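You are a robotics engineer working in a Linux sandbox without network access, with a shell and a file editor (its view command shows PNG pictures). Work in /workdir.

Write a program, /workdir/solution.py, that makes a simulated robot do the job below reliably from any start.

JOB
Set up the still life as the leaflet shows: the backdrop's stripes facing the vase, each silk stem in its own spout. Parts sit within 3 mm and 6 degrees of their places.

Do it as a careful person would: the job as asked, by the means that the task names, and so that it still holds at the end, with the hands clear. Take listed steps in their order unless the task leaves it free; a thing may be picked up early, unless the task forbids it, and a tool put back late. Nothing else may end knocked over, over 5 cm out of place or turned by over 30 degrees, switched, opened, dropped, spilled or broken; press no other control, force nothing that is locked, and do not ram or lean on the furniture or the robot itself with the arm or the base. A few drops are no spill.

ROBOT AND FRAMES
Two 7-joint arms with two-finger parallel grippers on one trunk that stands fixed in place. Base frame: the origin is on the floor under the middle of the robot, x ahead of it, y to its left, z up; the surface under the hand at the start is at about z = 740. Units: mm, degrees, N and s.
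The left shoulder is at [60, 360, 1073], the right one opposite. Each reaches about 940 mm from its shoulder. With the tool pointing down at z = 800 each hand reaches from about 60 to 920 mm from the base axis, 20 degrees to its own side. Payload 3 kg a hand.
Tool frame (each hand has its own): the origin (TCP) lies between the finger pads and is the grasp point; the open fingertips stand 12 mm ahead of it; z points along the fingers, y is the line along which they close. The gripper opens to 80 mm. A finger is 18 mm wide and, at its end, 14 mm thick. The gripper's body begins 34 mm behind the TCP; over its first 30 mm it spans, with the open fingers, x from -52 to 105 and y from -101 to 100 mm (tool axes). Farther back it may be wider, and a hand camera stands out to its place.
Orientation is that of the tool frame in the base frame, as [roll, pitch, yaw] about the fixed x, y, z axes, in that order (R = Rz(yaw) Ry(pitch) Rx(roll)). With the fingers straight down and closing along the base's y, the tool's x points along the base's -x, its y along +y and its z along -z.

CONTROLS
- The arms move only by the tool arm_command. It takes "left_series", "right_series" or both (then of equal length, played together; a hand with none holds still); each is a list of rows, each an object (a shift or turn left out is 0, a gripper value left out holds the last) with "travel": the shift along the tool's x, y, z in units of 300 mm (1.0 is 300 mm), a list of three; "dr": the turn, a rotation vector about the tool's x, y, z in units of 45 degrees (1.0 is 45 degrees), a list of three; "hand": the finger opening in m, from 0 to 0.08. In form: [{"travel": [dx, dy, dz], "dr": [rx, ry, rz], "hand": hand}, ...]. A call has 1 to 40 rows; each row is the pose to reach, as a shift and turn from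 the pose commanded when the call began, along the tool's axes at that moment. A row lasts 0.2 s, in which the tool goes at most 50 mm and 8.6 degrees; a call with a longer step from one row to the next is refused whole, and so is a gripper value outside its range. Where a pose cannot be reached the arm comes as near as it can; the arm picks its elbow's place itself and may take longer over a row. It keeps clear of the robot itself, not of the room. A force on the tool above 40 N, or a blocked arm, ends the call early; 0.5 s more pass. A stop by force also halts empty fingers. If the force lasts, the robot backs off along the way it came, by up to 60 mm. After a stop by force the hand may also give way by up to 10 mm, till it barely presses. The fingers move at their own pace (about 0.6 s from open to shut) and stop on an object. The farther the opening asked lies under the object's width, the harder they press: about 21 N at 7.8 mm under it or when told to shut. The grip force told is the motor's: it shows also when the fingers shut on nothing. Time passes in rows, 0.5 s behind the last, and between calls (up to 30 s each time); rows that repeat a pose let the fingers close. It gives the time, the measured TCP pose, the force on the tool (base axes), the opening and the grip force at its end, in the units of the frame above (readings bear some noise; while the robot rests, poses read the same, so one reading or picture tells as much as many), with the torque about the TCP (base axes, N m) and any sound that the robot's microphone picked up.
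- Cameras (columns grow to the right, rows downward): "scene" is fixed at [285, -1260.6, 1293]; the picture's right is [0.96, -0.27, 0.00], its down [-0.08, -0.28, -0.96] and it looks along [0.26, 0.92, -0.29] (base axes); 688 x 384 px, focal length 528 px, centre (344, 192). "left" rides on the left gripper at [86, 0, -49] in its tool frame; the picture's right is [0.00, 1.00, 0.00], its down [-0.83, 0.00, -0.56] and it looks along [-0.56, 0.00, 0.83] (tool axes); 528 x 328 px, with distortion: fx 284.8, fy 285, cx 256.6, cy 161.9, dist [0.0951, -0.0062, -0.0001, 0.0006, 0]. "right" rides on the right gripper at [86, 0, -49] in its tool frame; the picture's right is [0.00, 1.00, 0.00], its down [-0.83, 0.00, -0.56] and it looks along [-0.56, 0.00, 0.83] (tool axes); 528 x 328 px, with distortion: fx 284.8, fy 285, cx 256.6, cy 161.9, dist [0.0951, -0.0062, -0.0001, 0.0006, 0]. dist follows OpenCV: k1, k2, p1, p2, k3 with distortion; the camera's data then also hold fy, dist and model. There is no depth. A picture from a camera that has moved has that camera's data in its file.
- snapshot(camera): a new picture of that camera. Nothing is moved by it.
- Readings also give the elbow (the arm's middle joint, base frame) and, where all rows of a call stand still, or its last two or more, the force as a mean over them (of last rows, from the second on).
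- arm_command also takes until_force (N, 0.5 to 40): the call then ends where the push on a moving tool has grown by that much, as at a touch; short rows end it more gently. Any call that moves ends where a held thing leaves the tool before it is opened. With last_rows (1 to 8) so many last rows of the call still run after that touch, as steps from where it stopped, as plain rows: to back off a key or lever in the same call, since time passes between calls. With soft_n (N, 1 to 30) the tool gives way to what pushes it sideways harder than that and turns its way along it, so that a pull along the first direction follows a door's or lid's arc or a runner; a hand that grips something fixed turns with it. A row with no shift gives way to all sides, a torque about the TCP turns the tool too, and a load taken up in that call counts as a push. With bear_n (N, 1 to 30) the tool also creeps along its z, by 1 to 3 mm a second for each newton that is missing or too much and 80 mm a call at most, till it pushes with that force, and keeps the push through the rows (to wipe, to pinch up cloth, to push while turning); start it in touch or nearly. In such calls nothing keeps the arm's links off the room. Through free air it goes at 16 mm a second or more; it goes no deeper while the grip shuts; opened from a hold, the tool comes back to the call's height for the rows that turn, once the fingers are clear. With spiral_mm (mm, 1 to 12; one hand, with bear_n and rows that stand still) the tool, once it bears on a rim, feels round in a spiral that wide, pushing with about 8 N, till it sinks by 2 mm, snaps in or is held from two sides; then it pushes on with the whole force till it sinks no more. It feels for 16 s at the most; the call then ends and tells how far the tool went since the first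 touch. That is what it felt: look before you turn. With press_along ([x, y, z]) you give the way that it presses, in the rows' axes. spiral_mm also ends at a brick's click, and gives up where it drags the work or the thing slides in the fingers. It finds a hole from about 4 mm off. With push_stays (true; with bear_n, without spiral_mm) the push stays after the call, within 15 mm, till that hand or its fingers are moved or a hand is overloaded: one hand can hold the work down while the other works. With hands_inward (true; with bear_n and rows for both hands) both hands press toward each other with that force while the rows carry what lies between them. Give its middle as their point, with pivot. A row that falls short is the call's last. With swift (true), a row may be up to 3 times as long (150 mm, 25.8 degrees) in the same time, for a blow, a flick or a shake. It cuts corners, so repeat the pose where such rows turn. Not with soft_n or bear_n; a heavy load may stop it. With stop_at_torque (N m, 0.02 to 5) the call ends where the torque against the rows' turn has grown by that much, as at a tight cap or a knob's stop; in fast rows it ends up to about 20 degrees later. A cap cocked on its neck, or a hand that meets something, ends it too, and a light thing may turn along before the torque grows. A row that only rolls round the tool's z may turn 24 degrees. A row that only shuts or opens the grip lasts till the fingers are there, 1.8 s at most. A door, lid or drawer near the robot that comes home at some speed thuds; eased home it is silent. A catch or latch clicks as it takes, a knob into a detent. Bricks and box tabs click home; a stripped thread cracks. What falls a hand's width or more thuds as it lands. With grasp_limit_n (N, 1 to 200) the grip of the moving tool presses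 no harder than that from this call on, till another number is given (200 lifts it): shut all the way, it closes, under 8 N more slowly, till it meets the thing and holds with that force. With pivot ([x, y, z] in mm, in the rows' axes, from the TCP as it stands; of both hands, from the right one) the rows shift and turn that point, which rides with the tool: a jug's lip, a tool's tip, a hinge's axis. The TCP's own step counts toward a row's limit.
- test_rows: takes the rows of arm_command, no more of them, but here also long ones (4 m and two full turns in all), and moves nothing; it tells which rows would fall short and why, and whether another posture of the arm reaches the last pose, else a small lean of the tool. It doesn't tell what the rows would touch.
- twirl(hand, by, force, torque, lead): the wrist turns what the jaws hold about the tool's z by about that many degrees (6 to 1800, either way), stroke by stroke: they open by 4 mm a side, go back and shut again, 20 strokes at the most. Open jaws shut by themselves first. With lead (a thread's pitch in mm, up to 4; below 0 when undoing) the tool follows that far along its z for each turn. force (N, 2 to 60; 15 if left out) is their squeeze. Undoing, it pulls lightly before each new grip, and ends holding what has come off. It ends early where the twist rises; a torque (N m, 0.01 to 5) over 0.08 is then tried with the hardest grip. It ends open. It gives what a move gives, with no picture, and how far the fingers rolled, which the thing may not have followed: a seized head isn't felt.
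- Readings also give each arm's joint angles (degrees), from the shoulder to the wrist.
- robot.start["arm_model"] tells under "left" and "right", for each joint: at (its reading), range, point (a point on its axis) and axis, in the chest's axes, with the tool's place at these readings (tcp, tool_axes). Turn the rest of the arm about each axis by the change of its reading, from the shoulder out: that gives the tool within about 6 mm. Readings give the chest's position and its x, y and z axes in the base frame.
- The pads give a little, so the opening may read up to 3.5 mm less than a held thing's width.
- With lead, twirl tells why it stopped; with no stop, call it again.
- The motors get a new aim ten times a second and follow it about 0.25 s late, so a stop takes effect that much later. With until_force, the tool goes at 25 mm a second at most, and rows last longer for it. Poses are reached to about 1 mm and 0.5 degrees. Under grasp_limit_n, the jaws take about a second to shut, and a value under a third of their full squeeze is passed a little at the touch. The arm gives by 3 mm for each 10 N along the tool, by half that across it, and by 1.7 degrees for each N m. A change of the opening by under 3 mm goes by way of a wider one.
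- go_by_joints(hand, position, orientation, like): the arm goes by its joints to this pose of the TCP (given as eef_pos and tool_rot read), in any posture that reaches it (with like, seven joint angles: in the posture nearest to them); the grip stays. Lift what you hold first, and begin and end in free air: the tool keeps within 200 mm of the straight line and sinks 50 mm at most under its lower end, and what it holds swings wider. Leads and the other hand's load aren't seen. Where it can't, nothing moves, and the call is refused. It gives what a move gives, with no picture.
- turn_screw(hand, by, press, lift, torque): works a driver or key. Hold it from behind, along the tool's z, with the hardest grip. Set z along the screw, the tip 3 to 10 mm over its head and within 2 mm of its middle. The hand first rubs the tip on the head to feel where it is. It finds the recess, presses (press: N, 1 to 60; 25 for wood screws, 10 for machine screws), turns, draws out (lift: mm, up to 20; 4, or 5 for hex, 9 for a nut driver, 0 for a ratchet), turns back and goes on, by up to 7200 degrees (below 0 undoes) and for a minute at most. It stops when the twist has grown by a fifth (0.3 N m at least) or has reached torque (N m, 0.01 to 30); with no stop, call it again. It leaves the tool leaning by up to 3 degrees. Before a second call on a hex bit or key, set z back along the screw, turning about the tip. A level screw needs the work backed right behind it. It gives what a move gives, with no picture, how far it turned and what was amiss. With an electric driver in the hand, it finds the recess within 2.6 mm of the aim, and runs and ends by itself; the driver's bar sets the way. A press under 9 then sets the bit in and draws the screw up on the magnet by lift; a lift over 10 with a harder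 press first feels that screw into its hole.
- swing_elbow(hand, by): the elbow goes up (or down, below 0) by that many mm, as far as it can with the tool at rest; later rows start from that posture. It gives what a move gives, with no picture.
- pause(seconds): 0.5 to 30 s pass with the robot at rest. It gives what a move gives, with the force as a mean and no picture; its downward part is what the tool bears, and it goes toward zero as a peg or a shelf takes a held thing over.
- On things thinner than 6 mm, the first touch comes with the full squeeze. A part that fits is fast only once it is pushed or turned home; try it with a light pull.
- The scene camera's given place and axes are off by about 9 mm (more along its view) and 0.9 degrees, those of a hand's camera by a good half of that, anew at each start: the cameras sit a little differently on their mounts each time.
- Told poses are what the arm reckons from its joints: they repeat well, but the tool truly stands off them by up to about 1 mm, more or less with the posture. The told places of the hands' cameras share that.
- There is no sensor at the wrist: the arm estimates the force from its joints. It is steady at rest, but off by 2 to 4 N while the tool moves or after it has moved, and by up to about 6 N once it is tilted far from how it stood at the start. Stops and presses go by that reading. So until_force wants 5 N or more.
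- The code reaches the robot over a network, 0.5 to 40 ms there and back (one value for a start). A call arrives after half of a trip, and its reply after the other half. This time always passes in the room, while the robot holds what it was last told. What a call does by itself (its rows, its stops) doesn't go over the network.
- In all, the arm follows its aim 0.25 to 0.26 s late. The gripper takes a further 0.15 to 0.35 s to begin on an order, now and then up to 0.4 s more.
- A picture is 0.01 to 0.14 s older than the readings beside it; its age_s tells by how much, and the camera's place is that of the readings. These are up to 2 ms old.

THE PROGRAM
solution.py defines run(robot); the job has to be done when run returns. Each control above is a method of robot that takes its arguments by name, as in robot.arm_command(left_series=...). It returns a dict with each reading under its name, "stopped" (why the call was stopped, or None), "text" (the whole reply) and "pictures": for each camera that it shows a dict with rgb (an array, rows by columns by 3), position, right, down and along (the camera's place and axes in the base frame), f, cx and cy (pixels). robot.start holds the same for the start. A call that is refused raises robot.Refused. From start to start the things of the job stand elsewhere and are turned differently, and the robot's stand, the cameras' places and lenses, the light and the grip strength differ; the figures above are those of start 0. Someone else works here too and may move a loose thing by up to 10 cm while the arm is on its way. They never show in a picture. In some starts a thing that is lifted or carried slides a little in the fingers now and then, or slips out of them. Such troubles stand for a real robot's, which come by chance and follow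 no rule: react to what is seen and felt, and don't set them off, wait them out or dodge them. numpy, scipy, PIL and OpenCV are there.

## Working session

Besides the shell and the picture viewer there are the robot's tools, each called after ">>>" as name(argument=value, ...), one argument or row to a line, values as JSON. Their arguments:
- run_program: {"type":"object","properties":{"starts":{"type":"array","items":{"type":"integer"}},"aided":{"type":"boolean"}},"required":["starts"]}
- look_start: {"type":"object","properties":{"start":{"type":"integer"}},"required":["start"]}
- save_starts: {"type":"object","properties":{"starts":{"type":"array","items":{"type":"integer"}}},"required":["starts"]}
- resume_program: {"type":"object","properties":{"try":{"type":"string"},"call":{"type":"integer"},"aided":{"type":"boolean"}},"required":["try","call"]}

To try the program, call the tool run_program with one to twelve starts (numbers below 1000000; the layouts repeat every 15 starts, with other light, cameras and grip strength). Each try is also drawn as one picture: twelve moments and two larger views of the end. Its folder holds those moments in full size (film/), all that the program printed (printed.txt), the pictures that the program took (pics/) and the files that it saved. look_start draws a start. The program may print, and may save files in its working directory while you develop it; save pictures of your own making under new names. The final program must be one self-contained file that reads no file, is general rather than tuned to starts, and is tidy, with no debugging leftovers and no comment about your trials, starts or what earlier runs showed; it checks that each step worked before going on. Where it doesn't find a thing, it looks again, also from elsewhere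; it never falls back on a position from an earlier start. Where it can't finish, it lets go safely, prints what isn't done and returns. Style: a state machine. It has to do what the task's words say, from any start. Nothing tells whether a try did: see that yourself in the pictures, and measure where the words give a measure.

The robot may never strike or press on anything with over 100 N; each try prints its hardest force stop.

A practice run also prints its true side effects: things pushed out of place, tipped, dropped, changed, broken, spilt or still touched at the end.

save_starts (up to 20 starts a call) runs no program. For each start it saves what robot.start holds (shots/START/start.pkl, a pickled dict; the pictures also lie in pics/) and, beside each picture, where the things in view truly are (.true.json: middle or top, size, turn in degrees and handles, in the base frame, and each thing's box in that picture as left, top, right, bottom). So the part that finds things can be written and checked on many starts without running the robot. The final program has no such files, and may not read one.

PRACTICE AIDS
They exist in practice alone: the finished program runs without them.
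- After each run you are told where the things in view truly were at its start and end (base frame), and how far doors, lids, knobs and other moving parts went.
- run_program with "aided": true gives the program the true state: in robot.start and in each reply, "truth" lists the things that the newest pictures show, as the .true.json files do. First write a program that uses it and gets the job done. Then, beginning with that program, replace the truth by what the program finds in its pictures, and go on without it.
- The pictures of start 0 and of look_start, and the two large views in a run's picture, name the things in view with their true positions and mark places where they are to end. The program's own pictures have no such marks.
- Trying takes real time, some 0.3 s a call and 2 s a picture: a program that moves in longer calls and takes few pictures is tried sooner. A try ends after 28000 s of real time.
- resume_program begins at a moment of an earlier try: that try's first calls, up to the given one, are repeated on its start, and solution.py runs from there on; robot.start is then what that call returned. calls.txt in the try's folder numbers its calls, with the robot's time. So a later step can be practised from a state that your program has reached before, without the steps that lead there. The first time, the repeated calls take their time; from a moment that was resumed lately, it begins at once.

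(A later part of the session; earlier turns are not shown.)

```bash
cd /workdir; ls dev dev/src; wc -l dev/src/*.py
```

```text
dev:
ba.py
base.py
build.sh
dv.py
ed.py
kin.py
layouts.pkl
lg
lq
mont.py
ov.py
pl.py
src
src_old3
src_old4
src_old5
t1.py
t10.py
t11.py
t12.py
t13.py
t14.py
t15.py
t16.py
t2.py
t20.py
t21.py
t22.py
t23.py
t24.py
t25.py
t26.py
t27.py
t28.py
t29.py
t3.py
t30.py
t31.py
t32.py
t33.py
t34.py
t35.py
t36.py
t37.py
t38.py
t39.py
t4.py
t40.py
t41.py
t42.py
t43.py
t44.py
t5.py
t50.py
t51.py
t52.py
t53.py
t6.py
t7.py
t8.py
t9.py
vis.py
vv.py
x1.py
x10.py
x11.py
x12.py
x13.py
x2.py
x3.py
x4.py
x5.py
x6.py
x7.py
x8.py
x9.py
xbase.py
xlog.py

dev/src:
a_head.py
b_arm.py
c_view.py
d_parts.py
e_find.py
f_bench.py
g_plan.py
h_job.py
   109 dev/src/a_head.py
   430 dev/src/b_arm.py
   320 dev/src/c_view.py
   332 dev/src/d_parts.py
   188 dev/src/e_find.py
   256 dev/src/f_bench.py
   220 dev/src/g_plan.py
   412 dev/src/h_job.py
  2267 total
```

```bash
cd /workdir/dev; cat src/h_job.py
```

```text
# ---------------------------------------------------------------- the job

class Job(Planner):
    """The state machine. Each state is a method that does one step, checks it and returns the next state."""

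    MOST_MOVES, MOST_SEARCHES, MOST_ENTRIES, MOST_TROUBLES = 14, 9, 3, 40

    def __init__(self, robot):
        super().__init__(robot)
        self.robot = robot
        self.calibrated, self.reviewed, self.in_doubt, self.amiss = [], False, False, None
        self.move, self.holding, self.way_back = None, False, []
        self.views, self.hints = [], []
        self.moves = self.searches = self.troubles = self.entries = 0

    def run(self):
        state = self.survey
        while state:
            try:
                state = state()
            except (Trouble, self.robot.Refused) as why:
                print(f"{state.__name__}: {why}")
                self.troubles += 1
                state = self.recover if self.troubles < self.MOST_TROUBLES else self.finish

    # ------------------------------------------------ finding and choosing

    def survey(self):
        if self.stage is None:
            self.find_stage()
        for arm in self.arms.values():
            if arm.name not in self.calibrated:
                self.views += self.calibrate(arm)
                self.calibrated.append(arm.name)
        return self.search

    def search(self):
        """Looks for the parts whose places are unknown: where there is a hint of one, else all over the table."""
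        missing = [name for name in PARTS if name not in self.places]
        self.searches += 1
        if self.hints:
            spot = self.hints.pop(0)
            self.views += self.look_round(self.nearest_arm(spot), spot[None], 300, count=3)
            self.identify(missing, self.views)
        else:
            self.searching = True
            views = self.overview(20 * (self.searches > 1))
            self.views = self.views[-20:] + views
            self.identify(missing, self.views)
            if any(name not in self.places for name in STEMS):
                self.hints = green_spots(views, self.stage, self.places)
        return self.choose

    def choose(self):
        """Takes the leaflet's next step, or what has to be done to make way for it."""
        missing = [name for name in PARTS if name not in self.places]
        if missing and self.searches < self.MOST_SEARCHES:
            return self.search
        self.searching, self.views, self.hints, self.move = False, [], [], None
        name = next((name for name in PARTS if not self.is_seated(name)), None)
        self.moves += 1
        if name in missing or self.moves > self.MOST_MOVES or name is None and self.reviewed:
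            return self.finish
        if name is None or self.in_doubt:
            return self.review
        self.move = self.next_move(name)
        return self.inspect_part if self.move else self.reconsider

    def reconsider(self):
        """There seems to be no way to take the next part, so it is measured anew, from other sides."""
        name = next(name for name in PARTS if not self.is_seated(name))
        print(f"no way is found to take the {name}")
        self.eyes, self.shunned = [], self.shunned + self.eyes
        return self.choose if self.inspect(name, self.nearest_arm(self.places[name][:3, 3])) else self.lose(name)

    def inspect_part(self):
        """Measures the part from close by and plans again for the place found."""
        name, arm = self.move.name, self.move.arm
        self.views = self.inspect(name, arm)
        if not self.views:
            return self.lose(name)
        if self.is_seated(name) and name != self.amiss:
            return self.choose
        move = self.plan(name, self.move.to_seat, [arm])
        if move is None or self.move.to_seat and any(self.plan(other, False) for other in self.in_the_way(name)):
            return self.choose
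        self.move = move
        return self.fetch

    def lose(self, name, hint=None):
        """Forgets where a part is, and begins to search round that place."""
        print(f"the {name} is not where it should be")
        for arm in self.arms.values():
            self.park(arm)
        T = self.places.pop(name, None)
        spot = hint if T is None else apply(T, PARTS[name].middle)
        self.move, self.amiss, self.views, self.searches, self.searching = None, None, [], 0, True
        self.hints = [np.r_[spot[:2], STAGE_HEIGHT + 10]]
        self.in_doubt |= name == "lid" and self.is_seated("vase")
        return self.search

    # ------------------------------------------------ taking and carrying

    def fetch(self):
        """Brings the hand before the part and has a last look at it."""
        move, arm = self.move, self.move.arm
        self.park(self.other(arm))
        arm.grip(move.grip.opening, move.grip.force)
        self.travel(arm, move.posture, move.pick_path(move.start)[0])
        view, shape = self.clear_of_stems([self.look(arm)], move.name)[0], self.shape_of(move.name)
        told = view.T
        seen = refit(move.part, move.start, self.views + [view], 1.5, shape)
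        met = [] if seen is None else edges_met(shape or move.part.shape, seen, view)
        if sum(met) < 5 + 0.25 * len(met):
            return self.lose(move.name)
        seen = told @ inv(view.T) @ seen
        if isinstance(move.part, Leaf):
            seen = min((seen @ twin for twin in move.part.twins), key=lambda T: gap(T, move.start)[1])
        move.start = self.places[move.name] = seen
        return self.grasp

    def travel(self, arm, posture, T):
        """Goes to a pose; a load stays low and over the board."""
        bounds = apply(self.stage, [(-150, -330, 0), (120, 330, 230)]) if self.holding else None
        route = arm.route(posture, self.space(arm), bounds)
        if route is None:
            raise Trouble(f"the {arm.name} arm finds no free way")
        arm.travel(route, T)

    def grasp(self):
        move, arm, grip = self.move, self.move.arm, self.move.grip
        at = move.start @ move.hold
        self.tried[move.name].append(at)
        self.reviewed = False
        shifts = np.linspace(-2, 2, 9)
        outside = self.space(without=move.name).hand_room([at @ pose(s * Y) for s in shifts], finger_balls(grip.opening))
        aside = pose(shifts[np.argmax(np.minimum(outside, 3.3 - abs(shifts)) - 0.1 * abs(shifts))] * Y)
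        _, ready, at, lifted = (T @ aside for T in move.pick_path(move.start))
        self.way_back = [ready]
        arm.slide(ready, ready @ pose(15 * Z), speed=80, hold=2)
        if arm.slide(arm.aiming_at(at), speed=25, hold=2, until_force=7):
            if gap(arm.T, at)[0] > 3:
                raise Trouble(f"the hand meets something on its way to the {move.name}")
            arm.slide(arm.T @ pose(-0.8 * Z), speed=10)
        if not grip.width[0] < arm.grip(grip.squeeze) < grip.width[1]:
            raise Trouble(f"the fingers read {arm.opening} mm on the {move.name}")
        move.hold, self.holding, self.entries = inv(self.places.pop(move.name)) @ arm.T @ inv(aside), True, 0
        arm.load = move.part.balls_at(inv(move.hold))
        move.taken_at, move.reckoned, self.way_back = at, move.hold, [lifted]
        if move.to_seat and move.part.has_play and len(self.tried[move.name]) % 3:
            seat = self.nearest_seat(move.held)
            if gap(seat, move.held)[0] < 6 and self.has_room(seat):
                move.goal = seat
                return self.leave
        self.carry_along(lifted, speed=50)
        move.lifted_posture, self.way_back = arm.q, []
        return self.examine

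    def still_held(self):
        return self.move.grip.width[0] < self.move.arm.opening < self.move.grip.width[1]

    def check_grip(self):
        if not self.still_held():
            raise Trouble(f"the {self.move.name} has slipped out")

    def carry_along(self, *poses, **options):
        stopped = self.move.arm.slide(*poses, **options)
        if stopped or not self.still_held():
            raise Trouble(f"the {self.move.name} does not come along: {stopped}")

    def examine(self):
        """Short of its seat, the hand's own camera looks whether a flower has turned or slid in the fingers."""
        move, arm, part = self.move, self.move.arm, self.move.part
        self.park(self.other(arm))
        if not (move.to_seat and isinstance(part, Flower) and self.aim_at_goal(move)):
            return self.carry
        arrival = move.place_path(move.goal)[0]
        for short in (arrival @ pose(-back * Z) for back in (130, 100, 70)):
            postures = arm.trace(move.posture, [arrival, short])
            if postures is not None and arm.room(postures[-1:], self.space(arm), arm.hand)[0] > 10:
                self.travel(arm, postures[-1], short)
                break
        view = self.look(arm)
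        self.check_grip()
        T = refit(part, move.held, [view])
        if T is not None and edges_met(part.shape, T, view).sum() > 17:
            move.hold = inv(T) @ arm.T
            arm.load = part.balls_at(inv(move.hold))
        else:
            print(f"the {move.name} has turned in the fingers")
            move.to_seat, move.lift = False, 130 * Z
            arm.load = np.concatenate([part.balls_at(pose(R=turn(Y, by)) @ inv(move.hold)) for by in (0, 25, 50, 75)])
        return self.carry

    def carry(self):
        move, arm = self.move, self.move.arm
        self.park(self.other(arm))
        move.to_seat = move.to_seat and self.aim_at_goal(move)
        if not move.to_seat and not self.aim_at_goal(move):
            move.goal, move.posture = move.taken_at @ inv(move.hold), move.lifted_posture
        self.travel(arm, move.posture, move.place_path(move.goal)[0])
        self.check_grip()
        return self.align if move.to_seat else self.lay_down

    def lay_down(self):
        move, arm = self.move, self.move.arm
        arrival, over, at, _ = move.place_path(move.goal)
        self.way_back = [arrival]
        if arm.slide(over, at, speed=25, hold=2, until_force=6):
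            arm.slide(shifted(arm.T, 0.7 * Z), speed=10)
        return self.leave_aside

    def leave_aside(self):
        name, arm = self.move.name, self.move.arm
        self.release()
        self.places[name] = PARTS[name].settled(self.places[name])
        return self.choose if self.inspect(name, arm) else self.lose(name)

    def release(self):
        move, arm = self.move, self.move.arm
        self.places[move.name], self.holding, arm.load = move.held, False, NOTHING
        self.way_back = [arm.T @ pose(-50 * Z)]
        for opening in arm.opening + np.sign(move.grip.opening - arm.opening) * np.array(move.part.easing):
            arm.grip(opening)
        arm.grip(move.grip.opening)
        if arm.slide(*self.way_back, speed=50):
            raise Trouble(f"the hand does not come clear of the {move.name}")
        self.way_back = []

    # ------------------------------------------------ seating

    def agree(self, name, views, loose=0.0):
        """Corrects the views so that all show the stage, or for a stem the lid, at one place; returns those that do."""
        base, shape, T = ("lid", PARTS["lid"].shape, self.base_of(name)) if name in STEMS else ("stage", STAGE, self.stage)
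        loose, views = loose * (name in STEMS), self.clear_of_stems(views, name)
        T, _ = fit(shape, T, views, (loose, loose, 0, 0, 0, loose), wobble=1.2)
        views = [view for view in views if edges_met(shape, T, view).sum() > 35]
        if not views:
            raise Trouble(f"the {base} is not to be seen at its place")
        if loose:
            self.places[base] = T
        return views

    def measure_hold(self, views):
        move = self.move
        T = refit(move.part, move.held, views, 3, wobble=0)
        if T is None or len(views) < 2:
            raise Trouble(f"the {move.name} is not to be made out in the hand")
        T = min((T @ twin for twin in move.part.twins), key=lambda T: gap(T, move.held)[1])
        move.hold = inv(move.part.believed(T, move.arm.T @ inv(move.reckoned))) @ move.arm.T
        move.arm.load = move.part.balls_at(inv(move.hold))
        move.goal = self.nearest_seat(move.goal)

    def nearest_seat(self, T):
        seats = self.goals(self.move.name, True)[0]
        if not len(seats):
            raise Trouble(f"the {self.move.part.base} has left its place")
        return min(seats, key=lambda seat: gap(seat, T)[1])

    def has_room(self, T):
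        """Whether the hand fits in with the part at T."""
        return np.isfinite(crowding(self.space(), (T @ self.move.hold)[None], self.move.grip)[0])

    def align(self):
        """The other hand's camera watches from two sides while the part is brought in line over its seat."""
        move, arm, watcher = self.move, self.move.arm, self.other(self.move.arm)
        path = move.place_path(move.goal)
        postures = arm.trace(arm.q, [arm.T, *path])
        sweep = np.concatenate([arm.body(q) for q in ([arm.q] if postures is None else postures)])
        arm.settle()
        first = self.watch_seat(watcher, move.name, move.goal, Space(self.space().blocks, sweep))
        first = self.agree(move.name, first + [self.look(arm)], 1.0)
        self.measure_hold(first)
        first_tool = arm.T
        if not self.has_room(move.goal):
            move.to_seat = False
            return self.carry
        self.way_back = [path[0]]
        for _ in range(4):
            self.carry_along(arm.aiming_at(move.place_path(move.goal)[1]), speed=20, hold=3, until_force=7)
            carried = [view.carried(arm.T @ inv(first_tool)) for view in first]
            self.measure_hold(self.agree(move.name, [self.look(watcher), self.look(arm)]) + carried[:1])
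            distance, turned = gap(move.held, move.goal @ move.part.entry[0])
            if distance < 1.6 and turned < 1.5:
                return self.insert
        raise Trouble(f"the {move.name} does not come in line")

    def insert(self):
        """Leads the part in step by step; where it catches, it is drawn back and tried a little to the side."""
        move, arm, part = self.move, self.move.arm, self.move.part
        self.way_back = [move.goal @ part.entry[0] @ move.hold] + self.way_back
        for start, end in zip(part.entry, part.entry[1:]):
            goal = move.goal
            for nudge in [None, *part.nudges]:
                move.goal = goal if nudge is None else goal @ pose(nudge)
                before, after = (arm.aiming_at(move.goal @ step @ move.hold) for step in (start, end))
                if nudge is not None:
                    self.carry_along(before, speed=15, hold=2)
                stopped = arm.slide(before, after, speed=9, hold=2, until_force=part.push)
                self.check_grip()
                if not stopped or end is part.entry[-1] and gap(arm.T, after)[0] < part.slack:
                    break
            else:
                raise Trouble(f"the {move.name} does not go in")
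        move.goal = move.held
        return self.leave

    def leave(self):
        """Brings the part, which is in its seat, to the pose in which it will stay, and lets go."""
        move, arm = self.move, self.move.arm
        arm.slide(arm.aiming_at(move.part.resting(move.goal) @ move.hold), speed=12, hold=2, until_force=move.part.push)
        self.release()
        return self.check

    def verify(self, name, views):
        """Measures a part in its seat, with more pictures while there is doubt; tells whether it is to be seen there."""
        part, seen = PARTS[name], False
        for arm in [None, *self.arms.values()]:
            if arm:
                self.park(self.other(arm))
                views = views + self.watch_seat(arm, name, self.places[name])
            T = refit(part, self.places[name], self.agree(name, views), 2, part.sunk_shape, 0.7 * part.is_leaf)
            if T is not None:
                self.places[name], seen = T, True
                if self.is_seated(name):
                    break
        self.amiss = None if self.is_seated(name) else name
        return seen

    def check(self):
        """Looks whether the part has stayed in its seat."""
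        move = self.move
        views = [self.look(move.arm)]
        self.park(move.arm)
        if not self.verify(move.name, views + self.watch_seat(self.other(move.arm), move.name, move.goal)):
            return self.lose(move.name)
        if self.is_seated(move.name):
            self.moves = self.searches = 0
            self.eyes, self.shunned = [], []
            self.leeway[move.name] *= 1.4
        else:
            self.leeway[move.name] *= 1.12
        return self.choose

    def review(self):
        """A look at the whole from either side; what has left its seat is taken up again."""
        self.in_doubt, views = False, []
        for arm in self.arms.values():
            self.park(self.other(arm))
            views += self.watch(arm, apply(self.stage, lattice((-22, -70, 70), (-22, 70, 210), 70)), 270, 15, 70)
        for name in itertools.takewhile(self.is_seated, PARTS):
            if name == "vase" and self.is_seated("lid"):
                continue
            if not self.verify(name, views):
                return self.lose(name)
            if not self.is_seated(name):
                return self.choose
        self.reviewed = True
        return self.choose

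    # ------------------------------------------------ when something has gone wrong, and the end

    def recover(self):
        """Draws back, and goes on from what the fingers and the pictures tell."""
        if len(self.calibrated) < 2:
            return self.survey
        move, way_back, self.way_back = self.move, self.way_back, []
        self.eyes, self.shunned = [], self.shunned + self.eyes
        if move is None:
            return self.choose
        arm = move.arm
        lost = self.holding and not self.still_held()
        if lost:
            self.holding, arm.load = False, NOTHING
        if way_back and not self.holding:
            arm.grip(move.grip.opening)
        if way_back:
            arm.slide(*way_back, speed=30)
        if lost:
            return self.lose(move.name, apply(move.held, move.part.middle))
        if self.holding:
            self.entries += 1
            if move.to_seat and self.entries >= self.MOST_ENTRIES:
                self.failures[move.name, arm.name] += 1
                move.to_seat, self.in_doubt = False, True
            return self.examine if self.entries < 8 else self.finish
        return self.choose

    def let_go(self):
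        """Lowers the part till it rests on something, and leaves it there."""
        arm = self.move.arm
        for _ in range(4):
            if arm.slide(shifted(arm.aim, -100 * Z), speed=25, until_force=6):
                break
        self.release()

    def finish(self):
        for arm in self.arms.values():
            try:
                if self.holding:
                    self.let_go()
                self.park(arm)
            except (Trouble, self.robot.Refused) as why:
                print(why)
        undone = [name for name in PARTS if self.stage is None or not self.is_seated(name)]
        print("Not in place: " + ", ".join(undone) if undone else "The still life is set up.")


def run(robot):
    Job(robot).run()
```

```bash
cd /workdir/dev; cat src/a_head.py src/d_parts.py
```

```text
"""Sets up the still life in the leaflet's order: backdrop, vase, lid, rose, daisy, poppy, sprig, fern.

Units are mm, degrees and N. A pose is a 4 x 4 matrix in the base frame.
"""
import contextlib
import copy
import itertools

import cv2
import numpy as np
from scipy.ndimage import map_coordinates
from scipy.spatial.distance import cdist
from scipy.spatial.transform import Rotation

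X, Y, Z = np.eye(3)
HANDS = ("left", "right")


class Trouble(Exception):
    """A step did not work out."""


class Barred(Trouble):
    """The robot would not make a move."""


# ---------------------------------------------------------------- geometry

def norm(v):
    return np.linalg.norm(v, axis=-1)


def unit(v):
    v = np.asarray(v, float)
    return v / np.maximum(norm(v), 1e-9)[..., None]


def turn(axis, deg):
    """Rotation matrices about one unit axis, for an angle or an array of angles."""
    x, y, z = axis
    k = np.array([[0, -z, y], [z, 0, -x], [-y, x, 0.0]])
    a = np.radians(deg)[..., None, None] if np.ndim(deg) else np.radians(deg)
    return np.eye(3) + np.sin(a) * k + (1 - np.cos(a)) * (k @ k)


def from_rotvec(v):
    return Rotation.from_rotvec(v, degrees=True).as_matrix()


def rotvec(R):
    return Rotation.from_matrix(R[:3, :3]).as_rotvec(degrees=True)


def pose(p=(0, 0, 0), R=np.eye(3)):
    T = np.eye(4)
    T[:3, :3], T[:3, 3] = R, p
    return T


def inv(T):
    return np.linalg.inv(T)


def apply(T, points):
    return np.asarray(points, float) @ T[:3, :3].T + T[:3, 3]


def shifted(T, by):
    return pose(T[:3, 3] + by, T[:3, :3])


def axes(z, x):
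    """The rotation with this z axis and its x axis as near to x as can be."""
    z = unit(z)
    x = unit(x - z * np.dot(x, z))
    return np.c_[x, np.cross(z, x), z]


def angle(a, b):
    return np.degrees(np.arccos(np.clip(np.sum(unit(a) * unit(b), -1), -1, 1)))


def gap(A, B):
    """Distance and angle between two poses."""
    return norm(A[:3, 3] - B[:3, 3]), norm(rotvec(A[:3, :3].T @ B[:3, :3]))


def between(A, B, s):
    return pose(A[:3, 3] + s * (B[:3, 3] - A[:3, 3]), A[:3, :3] @ from_rotvec(s * rotvec(inv(A) @ B)))


def line(a, b, step):
    a, b = np.asarray(a, float), np.asarray(b, float)
    return np.linspace(a, b, max(2, int(np.ceil(norm(b - a) / step)) + 1))


def oval(rx, ry, z, n=32):
    a = np.linspace(0, 2 * np.pi, n, endpoint=False)
    return np.c_[rx * np.cos(a), ry * np.sin(a), np.full(n, float(z))]


def corners(low, high):
    return np.array(list(itertools.product(*zip(low, high))), float)


def lattice(low, high, step):
    spans = [np.linspace(a, b, int(np.ceil((b - a) / step)) + 1) for a, b in zip(low, high)]
    return np.stack(np.meshgrid(*spans, indexing="ij"), -1).reshape(-1, len(spans))



# ---------------------------------------------------------------- the parts

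# The stage's frame: the middle of its top, x toward the slot, y to the left, z up.
STAGE_HEIGHT = 768.0
BOARD_LEVEL, TABLE_LEVEL, RAIL_TOP = -16.0, -28.0, 22.0
STEM_RADIUS, SPOUT_DEPTH = 2.2, 29.0
RING = pose((-22, 0, 0))
SLOT = pose((58, 0, 0))
HOLDER = pose((-50, 335.5, BOARD_LEVEL), turn(Z, 90) @ turn(Y, 2))
RACK_HOLES = np.array([(x, 225, -12) for x in (70, 10, -50, -110, -170)], float)
BOARD = ((-220, -380, -30), (120, 380, BOARD_LEVEL))
PLINTH = ((-75, -140, -20), (75, 140, 0))
ON_TABLE = [BOARD, PLINTH, ((50, -136, 0), (67, 136, RAIL_TOP)), ((-46, -40, 0), (2, 40, 5)),
            ((-200, 200, -20), (100, 250, 24)), ((-188, 326, -20), (88, 346, 8))]
ROOM = [((-262, -502, -100), (450, 1600, TABLE_LEVEL)), ((-390, 503, -100), (450, 1600, TABLE_LEVEL)),
        ((-120, 700, -30), (450, 1600, 70)), ((200, 750, -30), (450, 1600, 260)), ((445, -2000, -800), (900, 2000, 1500))]
LEAFLET_LEAN = pose(R=turn(Y, 36))
ROBOT_BASE = block(np.eye(4), (-400, -560, 0), (240, 560, 745))
HALF_TURN = pose(R=turn(Z, 180))
ROLLS = [pose(R=turn(Z, roll)) for roll in range(0, 360, 6)]

# The lid's frame: the middle of its plug's underside, y along the row. A spout's: its mouth, z outward.
SPOUTS = {name: pose((0, side * y, z), turn(X, -side * lean)) for name, side, y, z, lean in (
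    ("rose", 1, 0, 46.1, 0), ("daisy", 1, 23.5, 44.8, 18), ("poppy", -1, 23.5, 44.8, 18),
    ("sprig", -1, 44.2, 40.8, 36), ("fern", 1, 44.2, 40.8, 36))}


def stage_shape():
    lines = []
    for side, k in itertools.product((1, -1), range(-5, 6)):
        t = np.arange(-20, 20) * 0.17 + 0.08
        p = np.c_[45.8 + 45.5 * t, 9.9 + 44.95 * (k + side * t), 0 * t]
        plain = (abs(p[:, 0] + 14) < 56) & (abs(p[:, 1]) < 135) & (norm((p - RING[:3, 3]) / [36, 54, 1]) > 1)
        lines += [p[i:i + 2] for i in np.nonzero(plain[1:] & plain[:-1])[0]]
    return Shape([corners((-75, -140, BOARD_LEVEL), (75, 140, 0)), corners((50, -135.5, 0), (66.3, 135.5, RAIL_TOP))],
                 "white", [(curve(*lines), "dark", 1, Z),
                           (curve(line((58, -125, 21), (58, 125, 21), 6)), "dark", 4, Z),
                           (curve(loop(apply(RING, oval(24.5, 40.6, 2.6, 48)))), "dark", 6, Z)], step=6)


STAGE = stage_shape()
LEAFLET = Shape([apply(LEAFLET_LEAN, corners((0, -210, 0), (0.5, 210, 328)))], "white", step=8)


class Grip:
    """A family of holds, each a tool pose in a part's frame with a cost, less those that come too near some blocks.

    The fingers come and go at opening; they are told squeeze, press with force at most, and have to read within width.
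    """

    def __init__(self, holds, opening, width, squeeze=0, force=FULL_FORCE, blocks=None, hand=None):
        self.opening, self.width, self.squeeze, self.force = opening, width, squeeze, force
        self.holds, self.costs = (np.array(x, float) for x in zip(*holds))
        if blocks:
            room = Space(blocks).hand_room(self.holds, hand_balls(opening) if hand is None else hand)
            self.holds, self.costs = self.holds[room > 1.5], (self.costs + 2 * np.maximum(0, 6 - room))[room > 1.5]


class Part:
    """A loose part, all in its own frame.

    shape, probes: its looks. boxes: its bulk, as (low, high, rounding). twins: turns that leave it alike.
    grips: the first takes it to its seat; the others serve only to put it aside.
    base, seat: what it belongs on, and where. entry: the poses that lead into the seat, with at most push newtons;
    it counts as entered within slack of the last. nudges: the shifts to try where it catches on the way.
    easing: the steps by which the fingers let go. tolerance: the distance and angle within which it is left in its seat.
    foot: the points to be watched meanwhile, best from this distance and elevation. rest: how it is laid down.
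    has_play: it can be set straight in its seat. sunk_shape: its looks with the lower end in a hole, if they differ.
    """

    twins, rest, peek, push, slack = [np.eye(4), HALF_TURN], pose(1.5 * Z), np.zeros(3), 7, 2.5
    sunk_shape, ends, has_play, is_leaf = None, None, False, False
    hover, tolerance, easing = 25, (2.5, 3.5), (3.2,)
    nudges = [0.9 * way for way in (X, -X, Y, -Y)]

    def __init__(self, height):
        self.middle = height / 2 * Z
        self.balls = np.concatenate([balls(lattice(low, high, max(1.2 * r, 4 if low[:2] == high[:2] else 18)), r)
                                     for low, high, r in self.boxes])

    def blocks(self, T=np.eye(4)):
        return [block(T, *box) for box in self.boxes]

    def balls_at(self, T):
        return np.c_[apply(T, self.balls[:, :3]), self.balls[:, 3]]

    def sharpened(self, T, views, loose):
        """A pose that fits the whole shape, made more exact by the clearest edges."""
        return T

    def believed(self, seen, reckoned):
        """Where it is in the hand, from what the pictures show and what the hold lets one expect."""
        return seen

    def resting(self, T):
        """The pose in which to let go of it, once it is pushed home at T."""
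        return T

    def settled(self, T):
        """How it comes to lie when it is let go at T over the board."""
        return T

    def misfit(self, T, seat):
        """How far and by how many degrees it is off a seat."""
        return min((gap(T @ twin, seat) for twin in self.twins), key=lambda off: off[1])


class Backdrop(Part):
    """Its frame: the middle of its lower edge, with the stripes facing -x.

    It enters the slot corner first. The slot has play, so it has to be left balanced on its edge.
    """

    base, seat, twins, rest, peek = "stage", SLOT, [np.eye(4)], None, -45 * X
    boxes, hover, easing, has_play = [((0, -128, 2), (0, 128, 248), 2)], 40, (3.2, 6.5), True
    foot, watching, tolerance = lattice((-4, -125, 30), (-4, 125, 130), 125), (300, 25, 60), (1.8, 2.0)
    nudges = [by * X for by in (-0.8, 0.8, -1.6, 1.6)] + [1.5 * Y, -1.5 * Y]
    entry = [pose((back, 130 - inward, height), turn(X, -tilt)) @ pose(-130 * Y) for back, inward, height, tilt in (
        (0, 3, 29, 2), (0, 3, 15, 2), (0, -0.7, 15, 2), (0, -0.7, 14, 0), (0, 0, 8, 0), (0, 0, -1.5, 0))]

    def __init__(self):
        self.shape, self.sunk_shape = self.face(0), self.face(RAIL_TOP + 2)
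        self.ends = [(lattice((-2, -124, low), (-2, 124, low + 2), 62), "daisy", weight)
                     for low, weight in ((1, 1), (-3, -1), (247, 1), (251, -1))]
        self.probes = [(lattice((-2, -124, 50), (-2, 124, 236), 62), "daisy", 1.6),
                       (lattice((-2, -93, 50), (-2, 93, 236), 62), "daisy", -1)]
        super().__init__(250)
        holds = [(pose((0, y, z), turn(X, -lean) @ axes(-Z, side * Y)), 0.4 * y + 1.5 * (z - 228) + 0.3 * lean)
                 for y, z, lean, side in itertools.product((0, 30, 60, 90), (228, 234), (0, 15, 25, 35), (1, -1))]
        self.grips = [Grip(holds, 22, (1.2, 4.5), blocks=self.blocks(pose(2 * Z)), hand=PALM)]

    @staticmethod
    def face(low):
        """The edges of the card and of its stripes, from this height on."""
        rim = [(-1.5, -130, low), (-1.5, -130, 250), (-1.5, 130, 250), (-1.5, 130, low)] + [(-1.5, -130, 0)] * (low == 0)
        edges = [line(a, b, 8) for a, b in zip(rim, rim[1:])]
        for y, side in itertools.product((-92.7, -30.9, 30.9, 92.7), (1, -1)):
            edges.append(line((-1.5, y + 10.7 * side, low + 4), (-1.5, y + 10.7 * side, 246), 12)[::side])
        return Shape([], "", [(curve(*edges), "yellow", 0, -X)])

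    def believed(self, seen, reckoned):
        """Across the card, the fingers tell as much as the pictures."""
        return seen @ pose(0.6 * apply(inv(seen) @ reckoned, 228 * Z) * X)

    def misfit(self, T, seat):
        """The slot holds its foot, so its lean tells best how far its middle is off."""
        off = inv(seat) @ T
        return max(norm(off[:3, 3] * [0.4, 0.5, 1]), abs(off[0, :3] @ self.middle)), gap(T, seat)[1]


class Vase(Part):
    """Its frame: the middle of its foot, y along its length. The fingers hold it from inside."""

    base, seat, entry, push = "stage", RING, [pose(11 * Z), pose(1.2 * Z)], 6
    nudges = [1.6 * way for way in (Y, -Y, X, -X)]
    grips = [Grip([(pose(84 * Z, TOOL_DOWN), 0)], 12, (36, 44.2), squeeze=45)]
    foot, watching = lattice((-15, -35, 15), (-15, 35, 70), 35), (260, 25, 80)
    boxes = [((0, -18, 18), (0, 18, 24), 18), ((0, -28, 40), (0, 28, 60), 27.5), ((-12, -35, 78), (12, 35, 78), 10)]

    def __init__(self):
        rings = [oval(b, a, z) for z, a, b in ((0, 36, 18.5), (4, 36, 18.5), (10, 40.2, 20.2), (20, 47.2, 23.5),
                                               (30, 52.5, 26), (42, 55, 27.5), (55, 53.8, 26.8), (68, 50.6, 25),
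                                               (78, 45.3, 22.2), (88, 45.1, 22))]
        self.mouth = Shape([], "", [(curve(loop(oval(17.9, 41.1, 88, 96))), "dark", 0, Z)])
        self.shape = Shape([np.r_[a, b] for a, b in zip(rings, rings[1:])], "blue", self.mouth.marks, step=3)
        self.probes = [(np.r_[oval(18, 44, 40, 10), oval(14, 36, 78, 8)], "glaze", 2), (oval(42, 70, 45, 16), "glaze", -1)]
        super().__init__(88)

    def sharpened(self, T, views, loose):
        if angle(T[:3, 2], Z) > 5:
            return T
        upright = pose(apply(T, 88 * Z) - 88 * Z, axes(Z, T[:3, 0]))
        return fit(self.mouth, upright, views, (loose, loose, loose / 3, 0, 0, loose), (4, 3, 2, 2))[0]

    def believed(self, seen, reckoned):
        """The fingers centre it more exactly than its glossy outline shows."""
        off = seen[:3, 3] - reckoned[:3, 3]
        return seen if norm(off[:2]) > 4 or angle(seen[:3, 2], reckoned[:3, 2]) > 4 else shifted(reckoned, off[2] * Z)


class Lid(Part):
    """It is held by an outer spout, with the hand's body turned away from the backdrop."""

    base, seat, entry, push = "vase", pose(80.5 * Z), [pose(13 * Z), pose(0.7 * Z)], 6
    foot, watching = lattice((-18, -35, -5), (-18, 35, 35), 35), (220, 15, 80)
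    boxes = [((-14, -37, 7), (14, 37, 7), 7), ((0, -26, 20), (0, 26, 30), 6.5), ((0, -42, 36), (0, 42, 39), 7)]

    def __init__(self):
        tubes = [apply(S, np.r_[oval(6.6, 6.6, 0, 16), oval(6.6, 6.6, -35, 16)]) for S in SPOUTS.values()]
        bores = [(curve(loop(apply(S, oval(3, 3, -1.6, 10)))), "dark", 0, S[:3, 2]) for S in SPOUTS.values()]
        self.shape = Shape([np.r_[oval(23.4, 46.5, 7.3), oval(23.4, 46.5, 13.4)]] + tubes, "white", bores, step=2.5)
        inside, outside = np.r_[oval(15, 36, 13, 10), [apply(S, -8 * Z) for S in SPOUTS.values()]], oval(42, 66, 8, 16)
        self.probes = [(inside, "china", 1.6), (outside, "china", -1), (inside, "white", 2), (outside, "white", -2)]
        super().__init__(46)
        others = [block(S, -30 * Z, -6.5 * Z, 6.5) for name, S in SPOUTS.items() if name != "fern"] + self.blocks()[:1]
        spare = [(SPOUTS["fern"] @ self.spout_hold(roll, lean), 15 + 0.2 * abs(lean))
                 for roll in range(-60, 61, 15) for lean in range(-80, 81, 20)]
        spare = Grip(spare, 20, (9, 17), blocks=others)
        middle = [(SPOUTS["rose"] @ self.spout_hold(0, lean), 10 + 0.3 * abs(lean)) for lean in range(-40, 41, 20)]
        self.grips = [Grip(self.both_ways([(SPOUTS["fern"] @ self.spout_hold(-45, 30), 0)]), 21, (9, 17)),
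                      Grip(self.both_ways([*zip(spare.holds, spare.costs), *middle]), 20, (9, 17))]

    @staticmethod
    def spout_hold(roll, lean):
        R = turn(Z, roll) @ axes(-Z, Y) @ turn(Y, lean)
        return pose(-R @ (-1.5, 0, 1), R)

    @staticmethod
    def both_ways(holds):
        mirror = np.diag([1.0, -1, 1, 1])
        return [(g @ half, cost) for hold, cost in holds for g in (hold, mirror @ hold @ mirror) for half in Part.twins]


class Stem(Part):
    """A silk stem. Its frame: its tip, z toward its head."""

    base, entry, rest = "lid", [pose((SPOUT_DEPTH + 5) * Z), pose(0.5 * Z)], pose(4 * Z, turn(Y, 81))
    easing, has_play, slack = (), True, 5
    foot, watching, tolerance = line((SPOUT_DEPTH - 6) * Z, (SPOUT_DEPTH + 40) * Z, 10), (200, 10, 80), (3.5, 5.5)

    def __init__(self, name, bare, length, head, probes, blades=()):
        self.bare, self.length, self.is_leaf = bare, length, bool(blades)
        self.seat = SPOUTS[name] @ pose(-SPOUT_DEPTH * Z)
        self.shape = Rod(0, bare, True, not blades, blades)
        self.boxes = [((0, 0, 2), (0, 0, bare), STEM_RADIUS), *head]
        self.probes = [(line(4 * Z, (bare - 4) * Z, 5), "stalk", 1), (line(-6 * Z, -14 * Z, 4), "stalk", -0.3), *probes]
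        self.ends = [(line(Z, 5 * Z, 1), "stalk", 1), (line(-Z, -5 * Z, 1), "stalk", -1)]
        if not blades:
            self.ends += [(bare * Z - 1.2 * points, colour, weight) for points, colour, weight in self.ends]
        super().__init__(length)
        self.sunk_shape = Rod(SPOUT_DEPTH + 2, bare, False, not blades, blades)

    @staticmethod
    def holds(heights, rolls, leans, depths, turns=(0,)):
        """Holds from the side, with the stem so deep between the fingertips. Unturned, the camera is toward its tip."""
        for height, roll, lean, depth, turned in itertools.product(heights, rolls, leans, depths, turns):
            R = turn(Z, roll) @ axes(X, -Z) @ turn(Y, lean) @ turn(Z, turned)
            yield pose(height * Z - (12 - depth) * R[:, 2], R), 0.35 * (11 - depth) ** 2

    def stalk_grip(self, holds):
        return Grip(holds, 11, (1.8, 6.5), blocks=self.blocks()[1:])


class Flower(Stem):
    """Where its stalk cannot be reached, it is lifted by the head, gently, since a hard squeeze would eject it."""

    twins = ROLLS

    def __init__(self, name, bare, length, head, probes):
        super().__init__(name, bare, length, [((0, 0, bare + 4), (0, 0, bare + 8), 4.5), head], probes)
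        low = self.holds((51, 58, 65, 72), (0,), (0, 10, 20), (3, 4.5, 7, 10))
        anywhere = self.holds(range(bare - 5, 12, -6), (0,), range(-36, 37, 12), (3, 5, 9), (0, 180))
        across_head = self.holds([head[0][2]], (0,), range(-36, 37, 12), (7,), range(0, 360, 20))
        along_head = self.holds([head[0][2] + 1], (0, 2, 4), (-8, 0, 8), (-6, -4, -2, 1), (80, 90, 100, 260, 270, 280))
        along_head = [shifted(g, side * Y) for (g, _), side in itertools.product(along_head, (-10, -5, 0, 5, 10))]
        self.grips = [
            self.stalk_grip([(g, cost + 0.3 * (g[2, 3] - 50) + 25 * abs(g[2, 2] + 0.2)) for g, cost in low]),
            self.stalk_grip([(g, cost + 0.1 * abs(g[2, 3] - 0.6 * bare) + 15 * abs(g[2, 2])) for g, cost in anywhere]),
            Grip([(g, 80 + 40 * abs(g[2, 1])) for g, _ in across_head], 60, (20, 54), force=6, blocks=self.blocks()[:2]),
            Grip([(g, 80 + 40 * abs(g[2, 0]) + 4 * norm(g[:2, 3] * [1, 0.7])) for g in along_head], 52, (3, 42), force=5,
                 blocks=self.blocks())]

    def misfit(self, T, seat):
        return norm(T[:3, 3] - seat[:3, 3]), angle(T[:3, 2], seat[:3, 2])


def leaflet(foot, across, tip, width):
    """A lens from a height on the stem to a point beside it."""
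    foot, tip = foot * Z, across * Y + tip * Z
    side = unit(np.cross(X, tip - foot))
    profile = ((0, 0), (0.12, 0.3), (0.3, 0.8), (0.5, 1), (0.75, 0.72), (1, 0))
    return np.array([foot + t * (tip - foot) + w * width * way for t, w in profile for way in (side, -side, 0.22 * X, -0.22 * X)])


class Leaf(Stem):
    """Its leaflets spread along y, in pairs and with one at the top."""

    def __init__(self, name, bare, pairs, top, boxes, inside):
        blades = [leaflet(foot, side * across, tip, width) for foot, across, tip, width in pairs for side in (1, -1)]
        blades += [leaflet(*top), np.r_[oval(STEM_RADIUS, STEM_RADIUS, bare - 1, 8), oval(STEM_RADIUS, STEM_RADIUS, top[0], 8)]]
        length = top[2]
        outside = [(13, bare - 20), (13, bare - 10), (12, length + 6), (30, bare + 30)]
        inside, outside = (np.array([(0, side * y, z) for y, z in points for side in (1, -1)]) for points in (inside, outside))
        super().__init__(name, bare, length, [((0, -y, low), (0, y, high), 2.5) for y, low, high in boxes],
                         [(inside, name, 1), (outside, name, -0.7)], blades)
        rolls = [side * roll for side in (1, -1) for roll in range(35, 71, 5)]
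        standing = self.holds((55, 60, 64), rolls, (10, 17, 24), (9,), (180,))
        lying = self.holds((54, 60, 66), range(-30, 31, 15), (0, 12, 24), (2, 3, 5, 9))
        self.grips = [self.stalk_grip([*standing, *lying]),
                      self.stalk_grip(self.holds(range(20, 70, 12), range(-75, 90, 15), (-24, 0, 24), (2, 4, 9), (0, 180)))]

    def sharpened(self, T, views, loose):
        T = fit(Rod(0, self.bare, tip=True), T, views, (1, 1, 1.5, 1, 1, 0), (3, 2, 2))[0]
        lies_flat = abs(T[2, 0]) > 0.96
        return pose(T[:3, 3], axes(T[:3, 2], np.sign(T[2, 0]) * Z)) if lies_flat else T

    def believed(self, seen, reckoned):
        """The fingers keep its roll better than the pictures show it."""
        return pose(seen[:3, 3], axes(seen[:3, 2], reckoned[:3, 0]))

    def settled(self, T):
        return pose(T[:3, 3] - 1.8 * Z, axes(T[:3, 2] * [1, 1, 0], Z))

    def resting(self, T):
        """Sagging as far as the spout lets it, so that it does not roll along a finger."""
        pivot = apply(T, SPOUT_DEPTH / 2 * Z)
        return pose(pivot, turn(unit(np.cross(Z, T[:3, 2])), 3)) @ pose(-pivot) @ T


def bloom(name, bare):
    points = np.r_[line((bare + 12) * Z, (bare + 30) * Z, 5), oval(11, 11, bare + 24, 6)]
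    return Flower(name, bare, bare + 35, ((-5.5, -5.5, bare + 22), (5.5, 5.5, bare + 22), 14), [(points, name, 1)])


# In the leaflet's order.
PARTS = {
    "backdrop": Backdrop(),
    "vase": Vase(),
    "lid": Lid(),
    "rose": bloom("rose", 100),
    "daisy": Flower("daisy", 130, 148, ((-14, -14, 143), (14, 14, 143), 6.5),
                    [(line(133 * Z, 141 * Z, 2), "daisy", 1), (line(136 * Z, 150 * Z, 4), "stalk", -0.3)]),
    "poppy": bloom("poppy", 120),
    "sprig": Leaf("sprig", 80, [(foot, 21.5, foot + 24.4, 8.3) for foot in (79.5, 102.2, 124.9)], (123.6, 0, 155.2, 8),
                  [(21, 83, 152)], [(12, 92), (12, 115), (12, 138), (3, 145)]),
    "fern": Leaf("fern", 82, [(81.6 + 58.8 * t, 24.7 - 25.3 * t + 7.7 * t * t, 94.5 + 55 * t, 3.3) for t in np.linspace(0, 1, 9)],
                 (140.8, 0, 158, 3.1), [(20, 86, 108), (12, 108, 132), (5, 132, 155)],
                 [(7, 87), (13, 90), (9, 102), (7, 118), (3, 138)]),
}
STEMS = list(SPOUTS)
```

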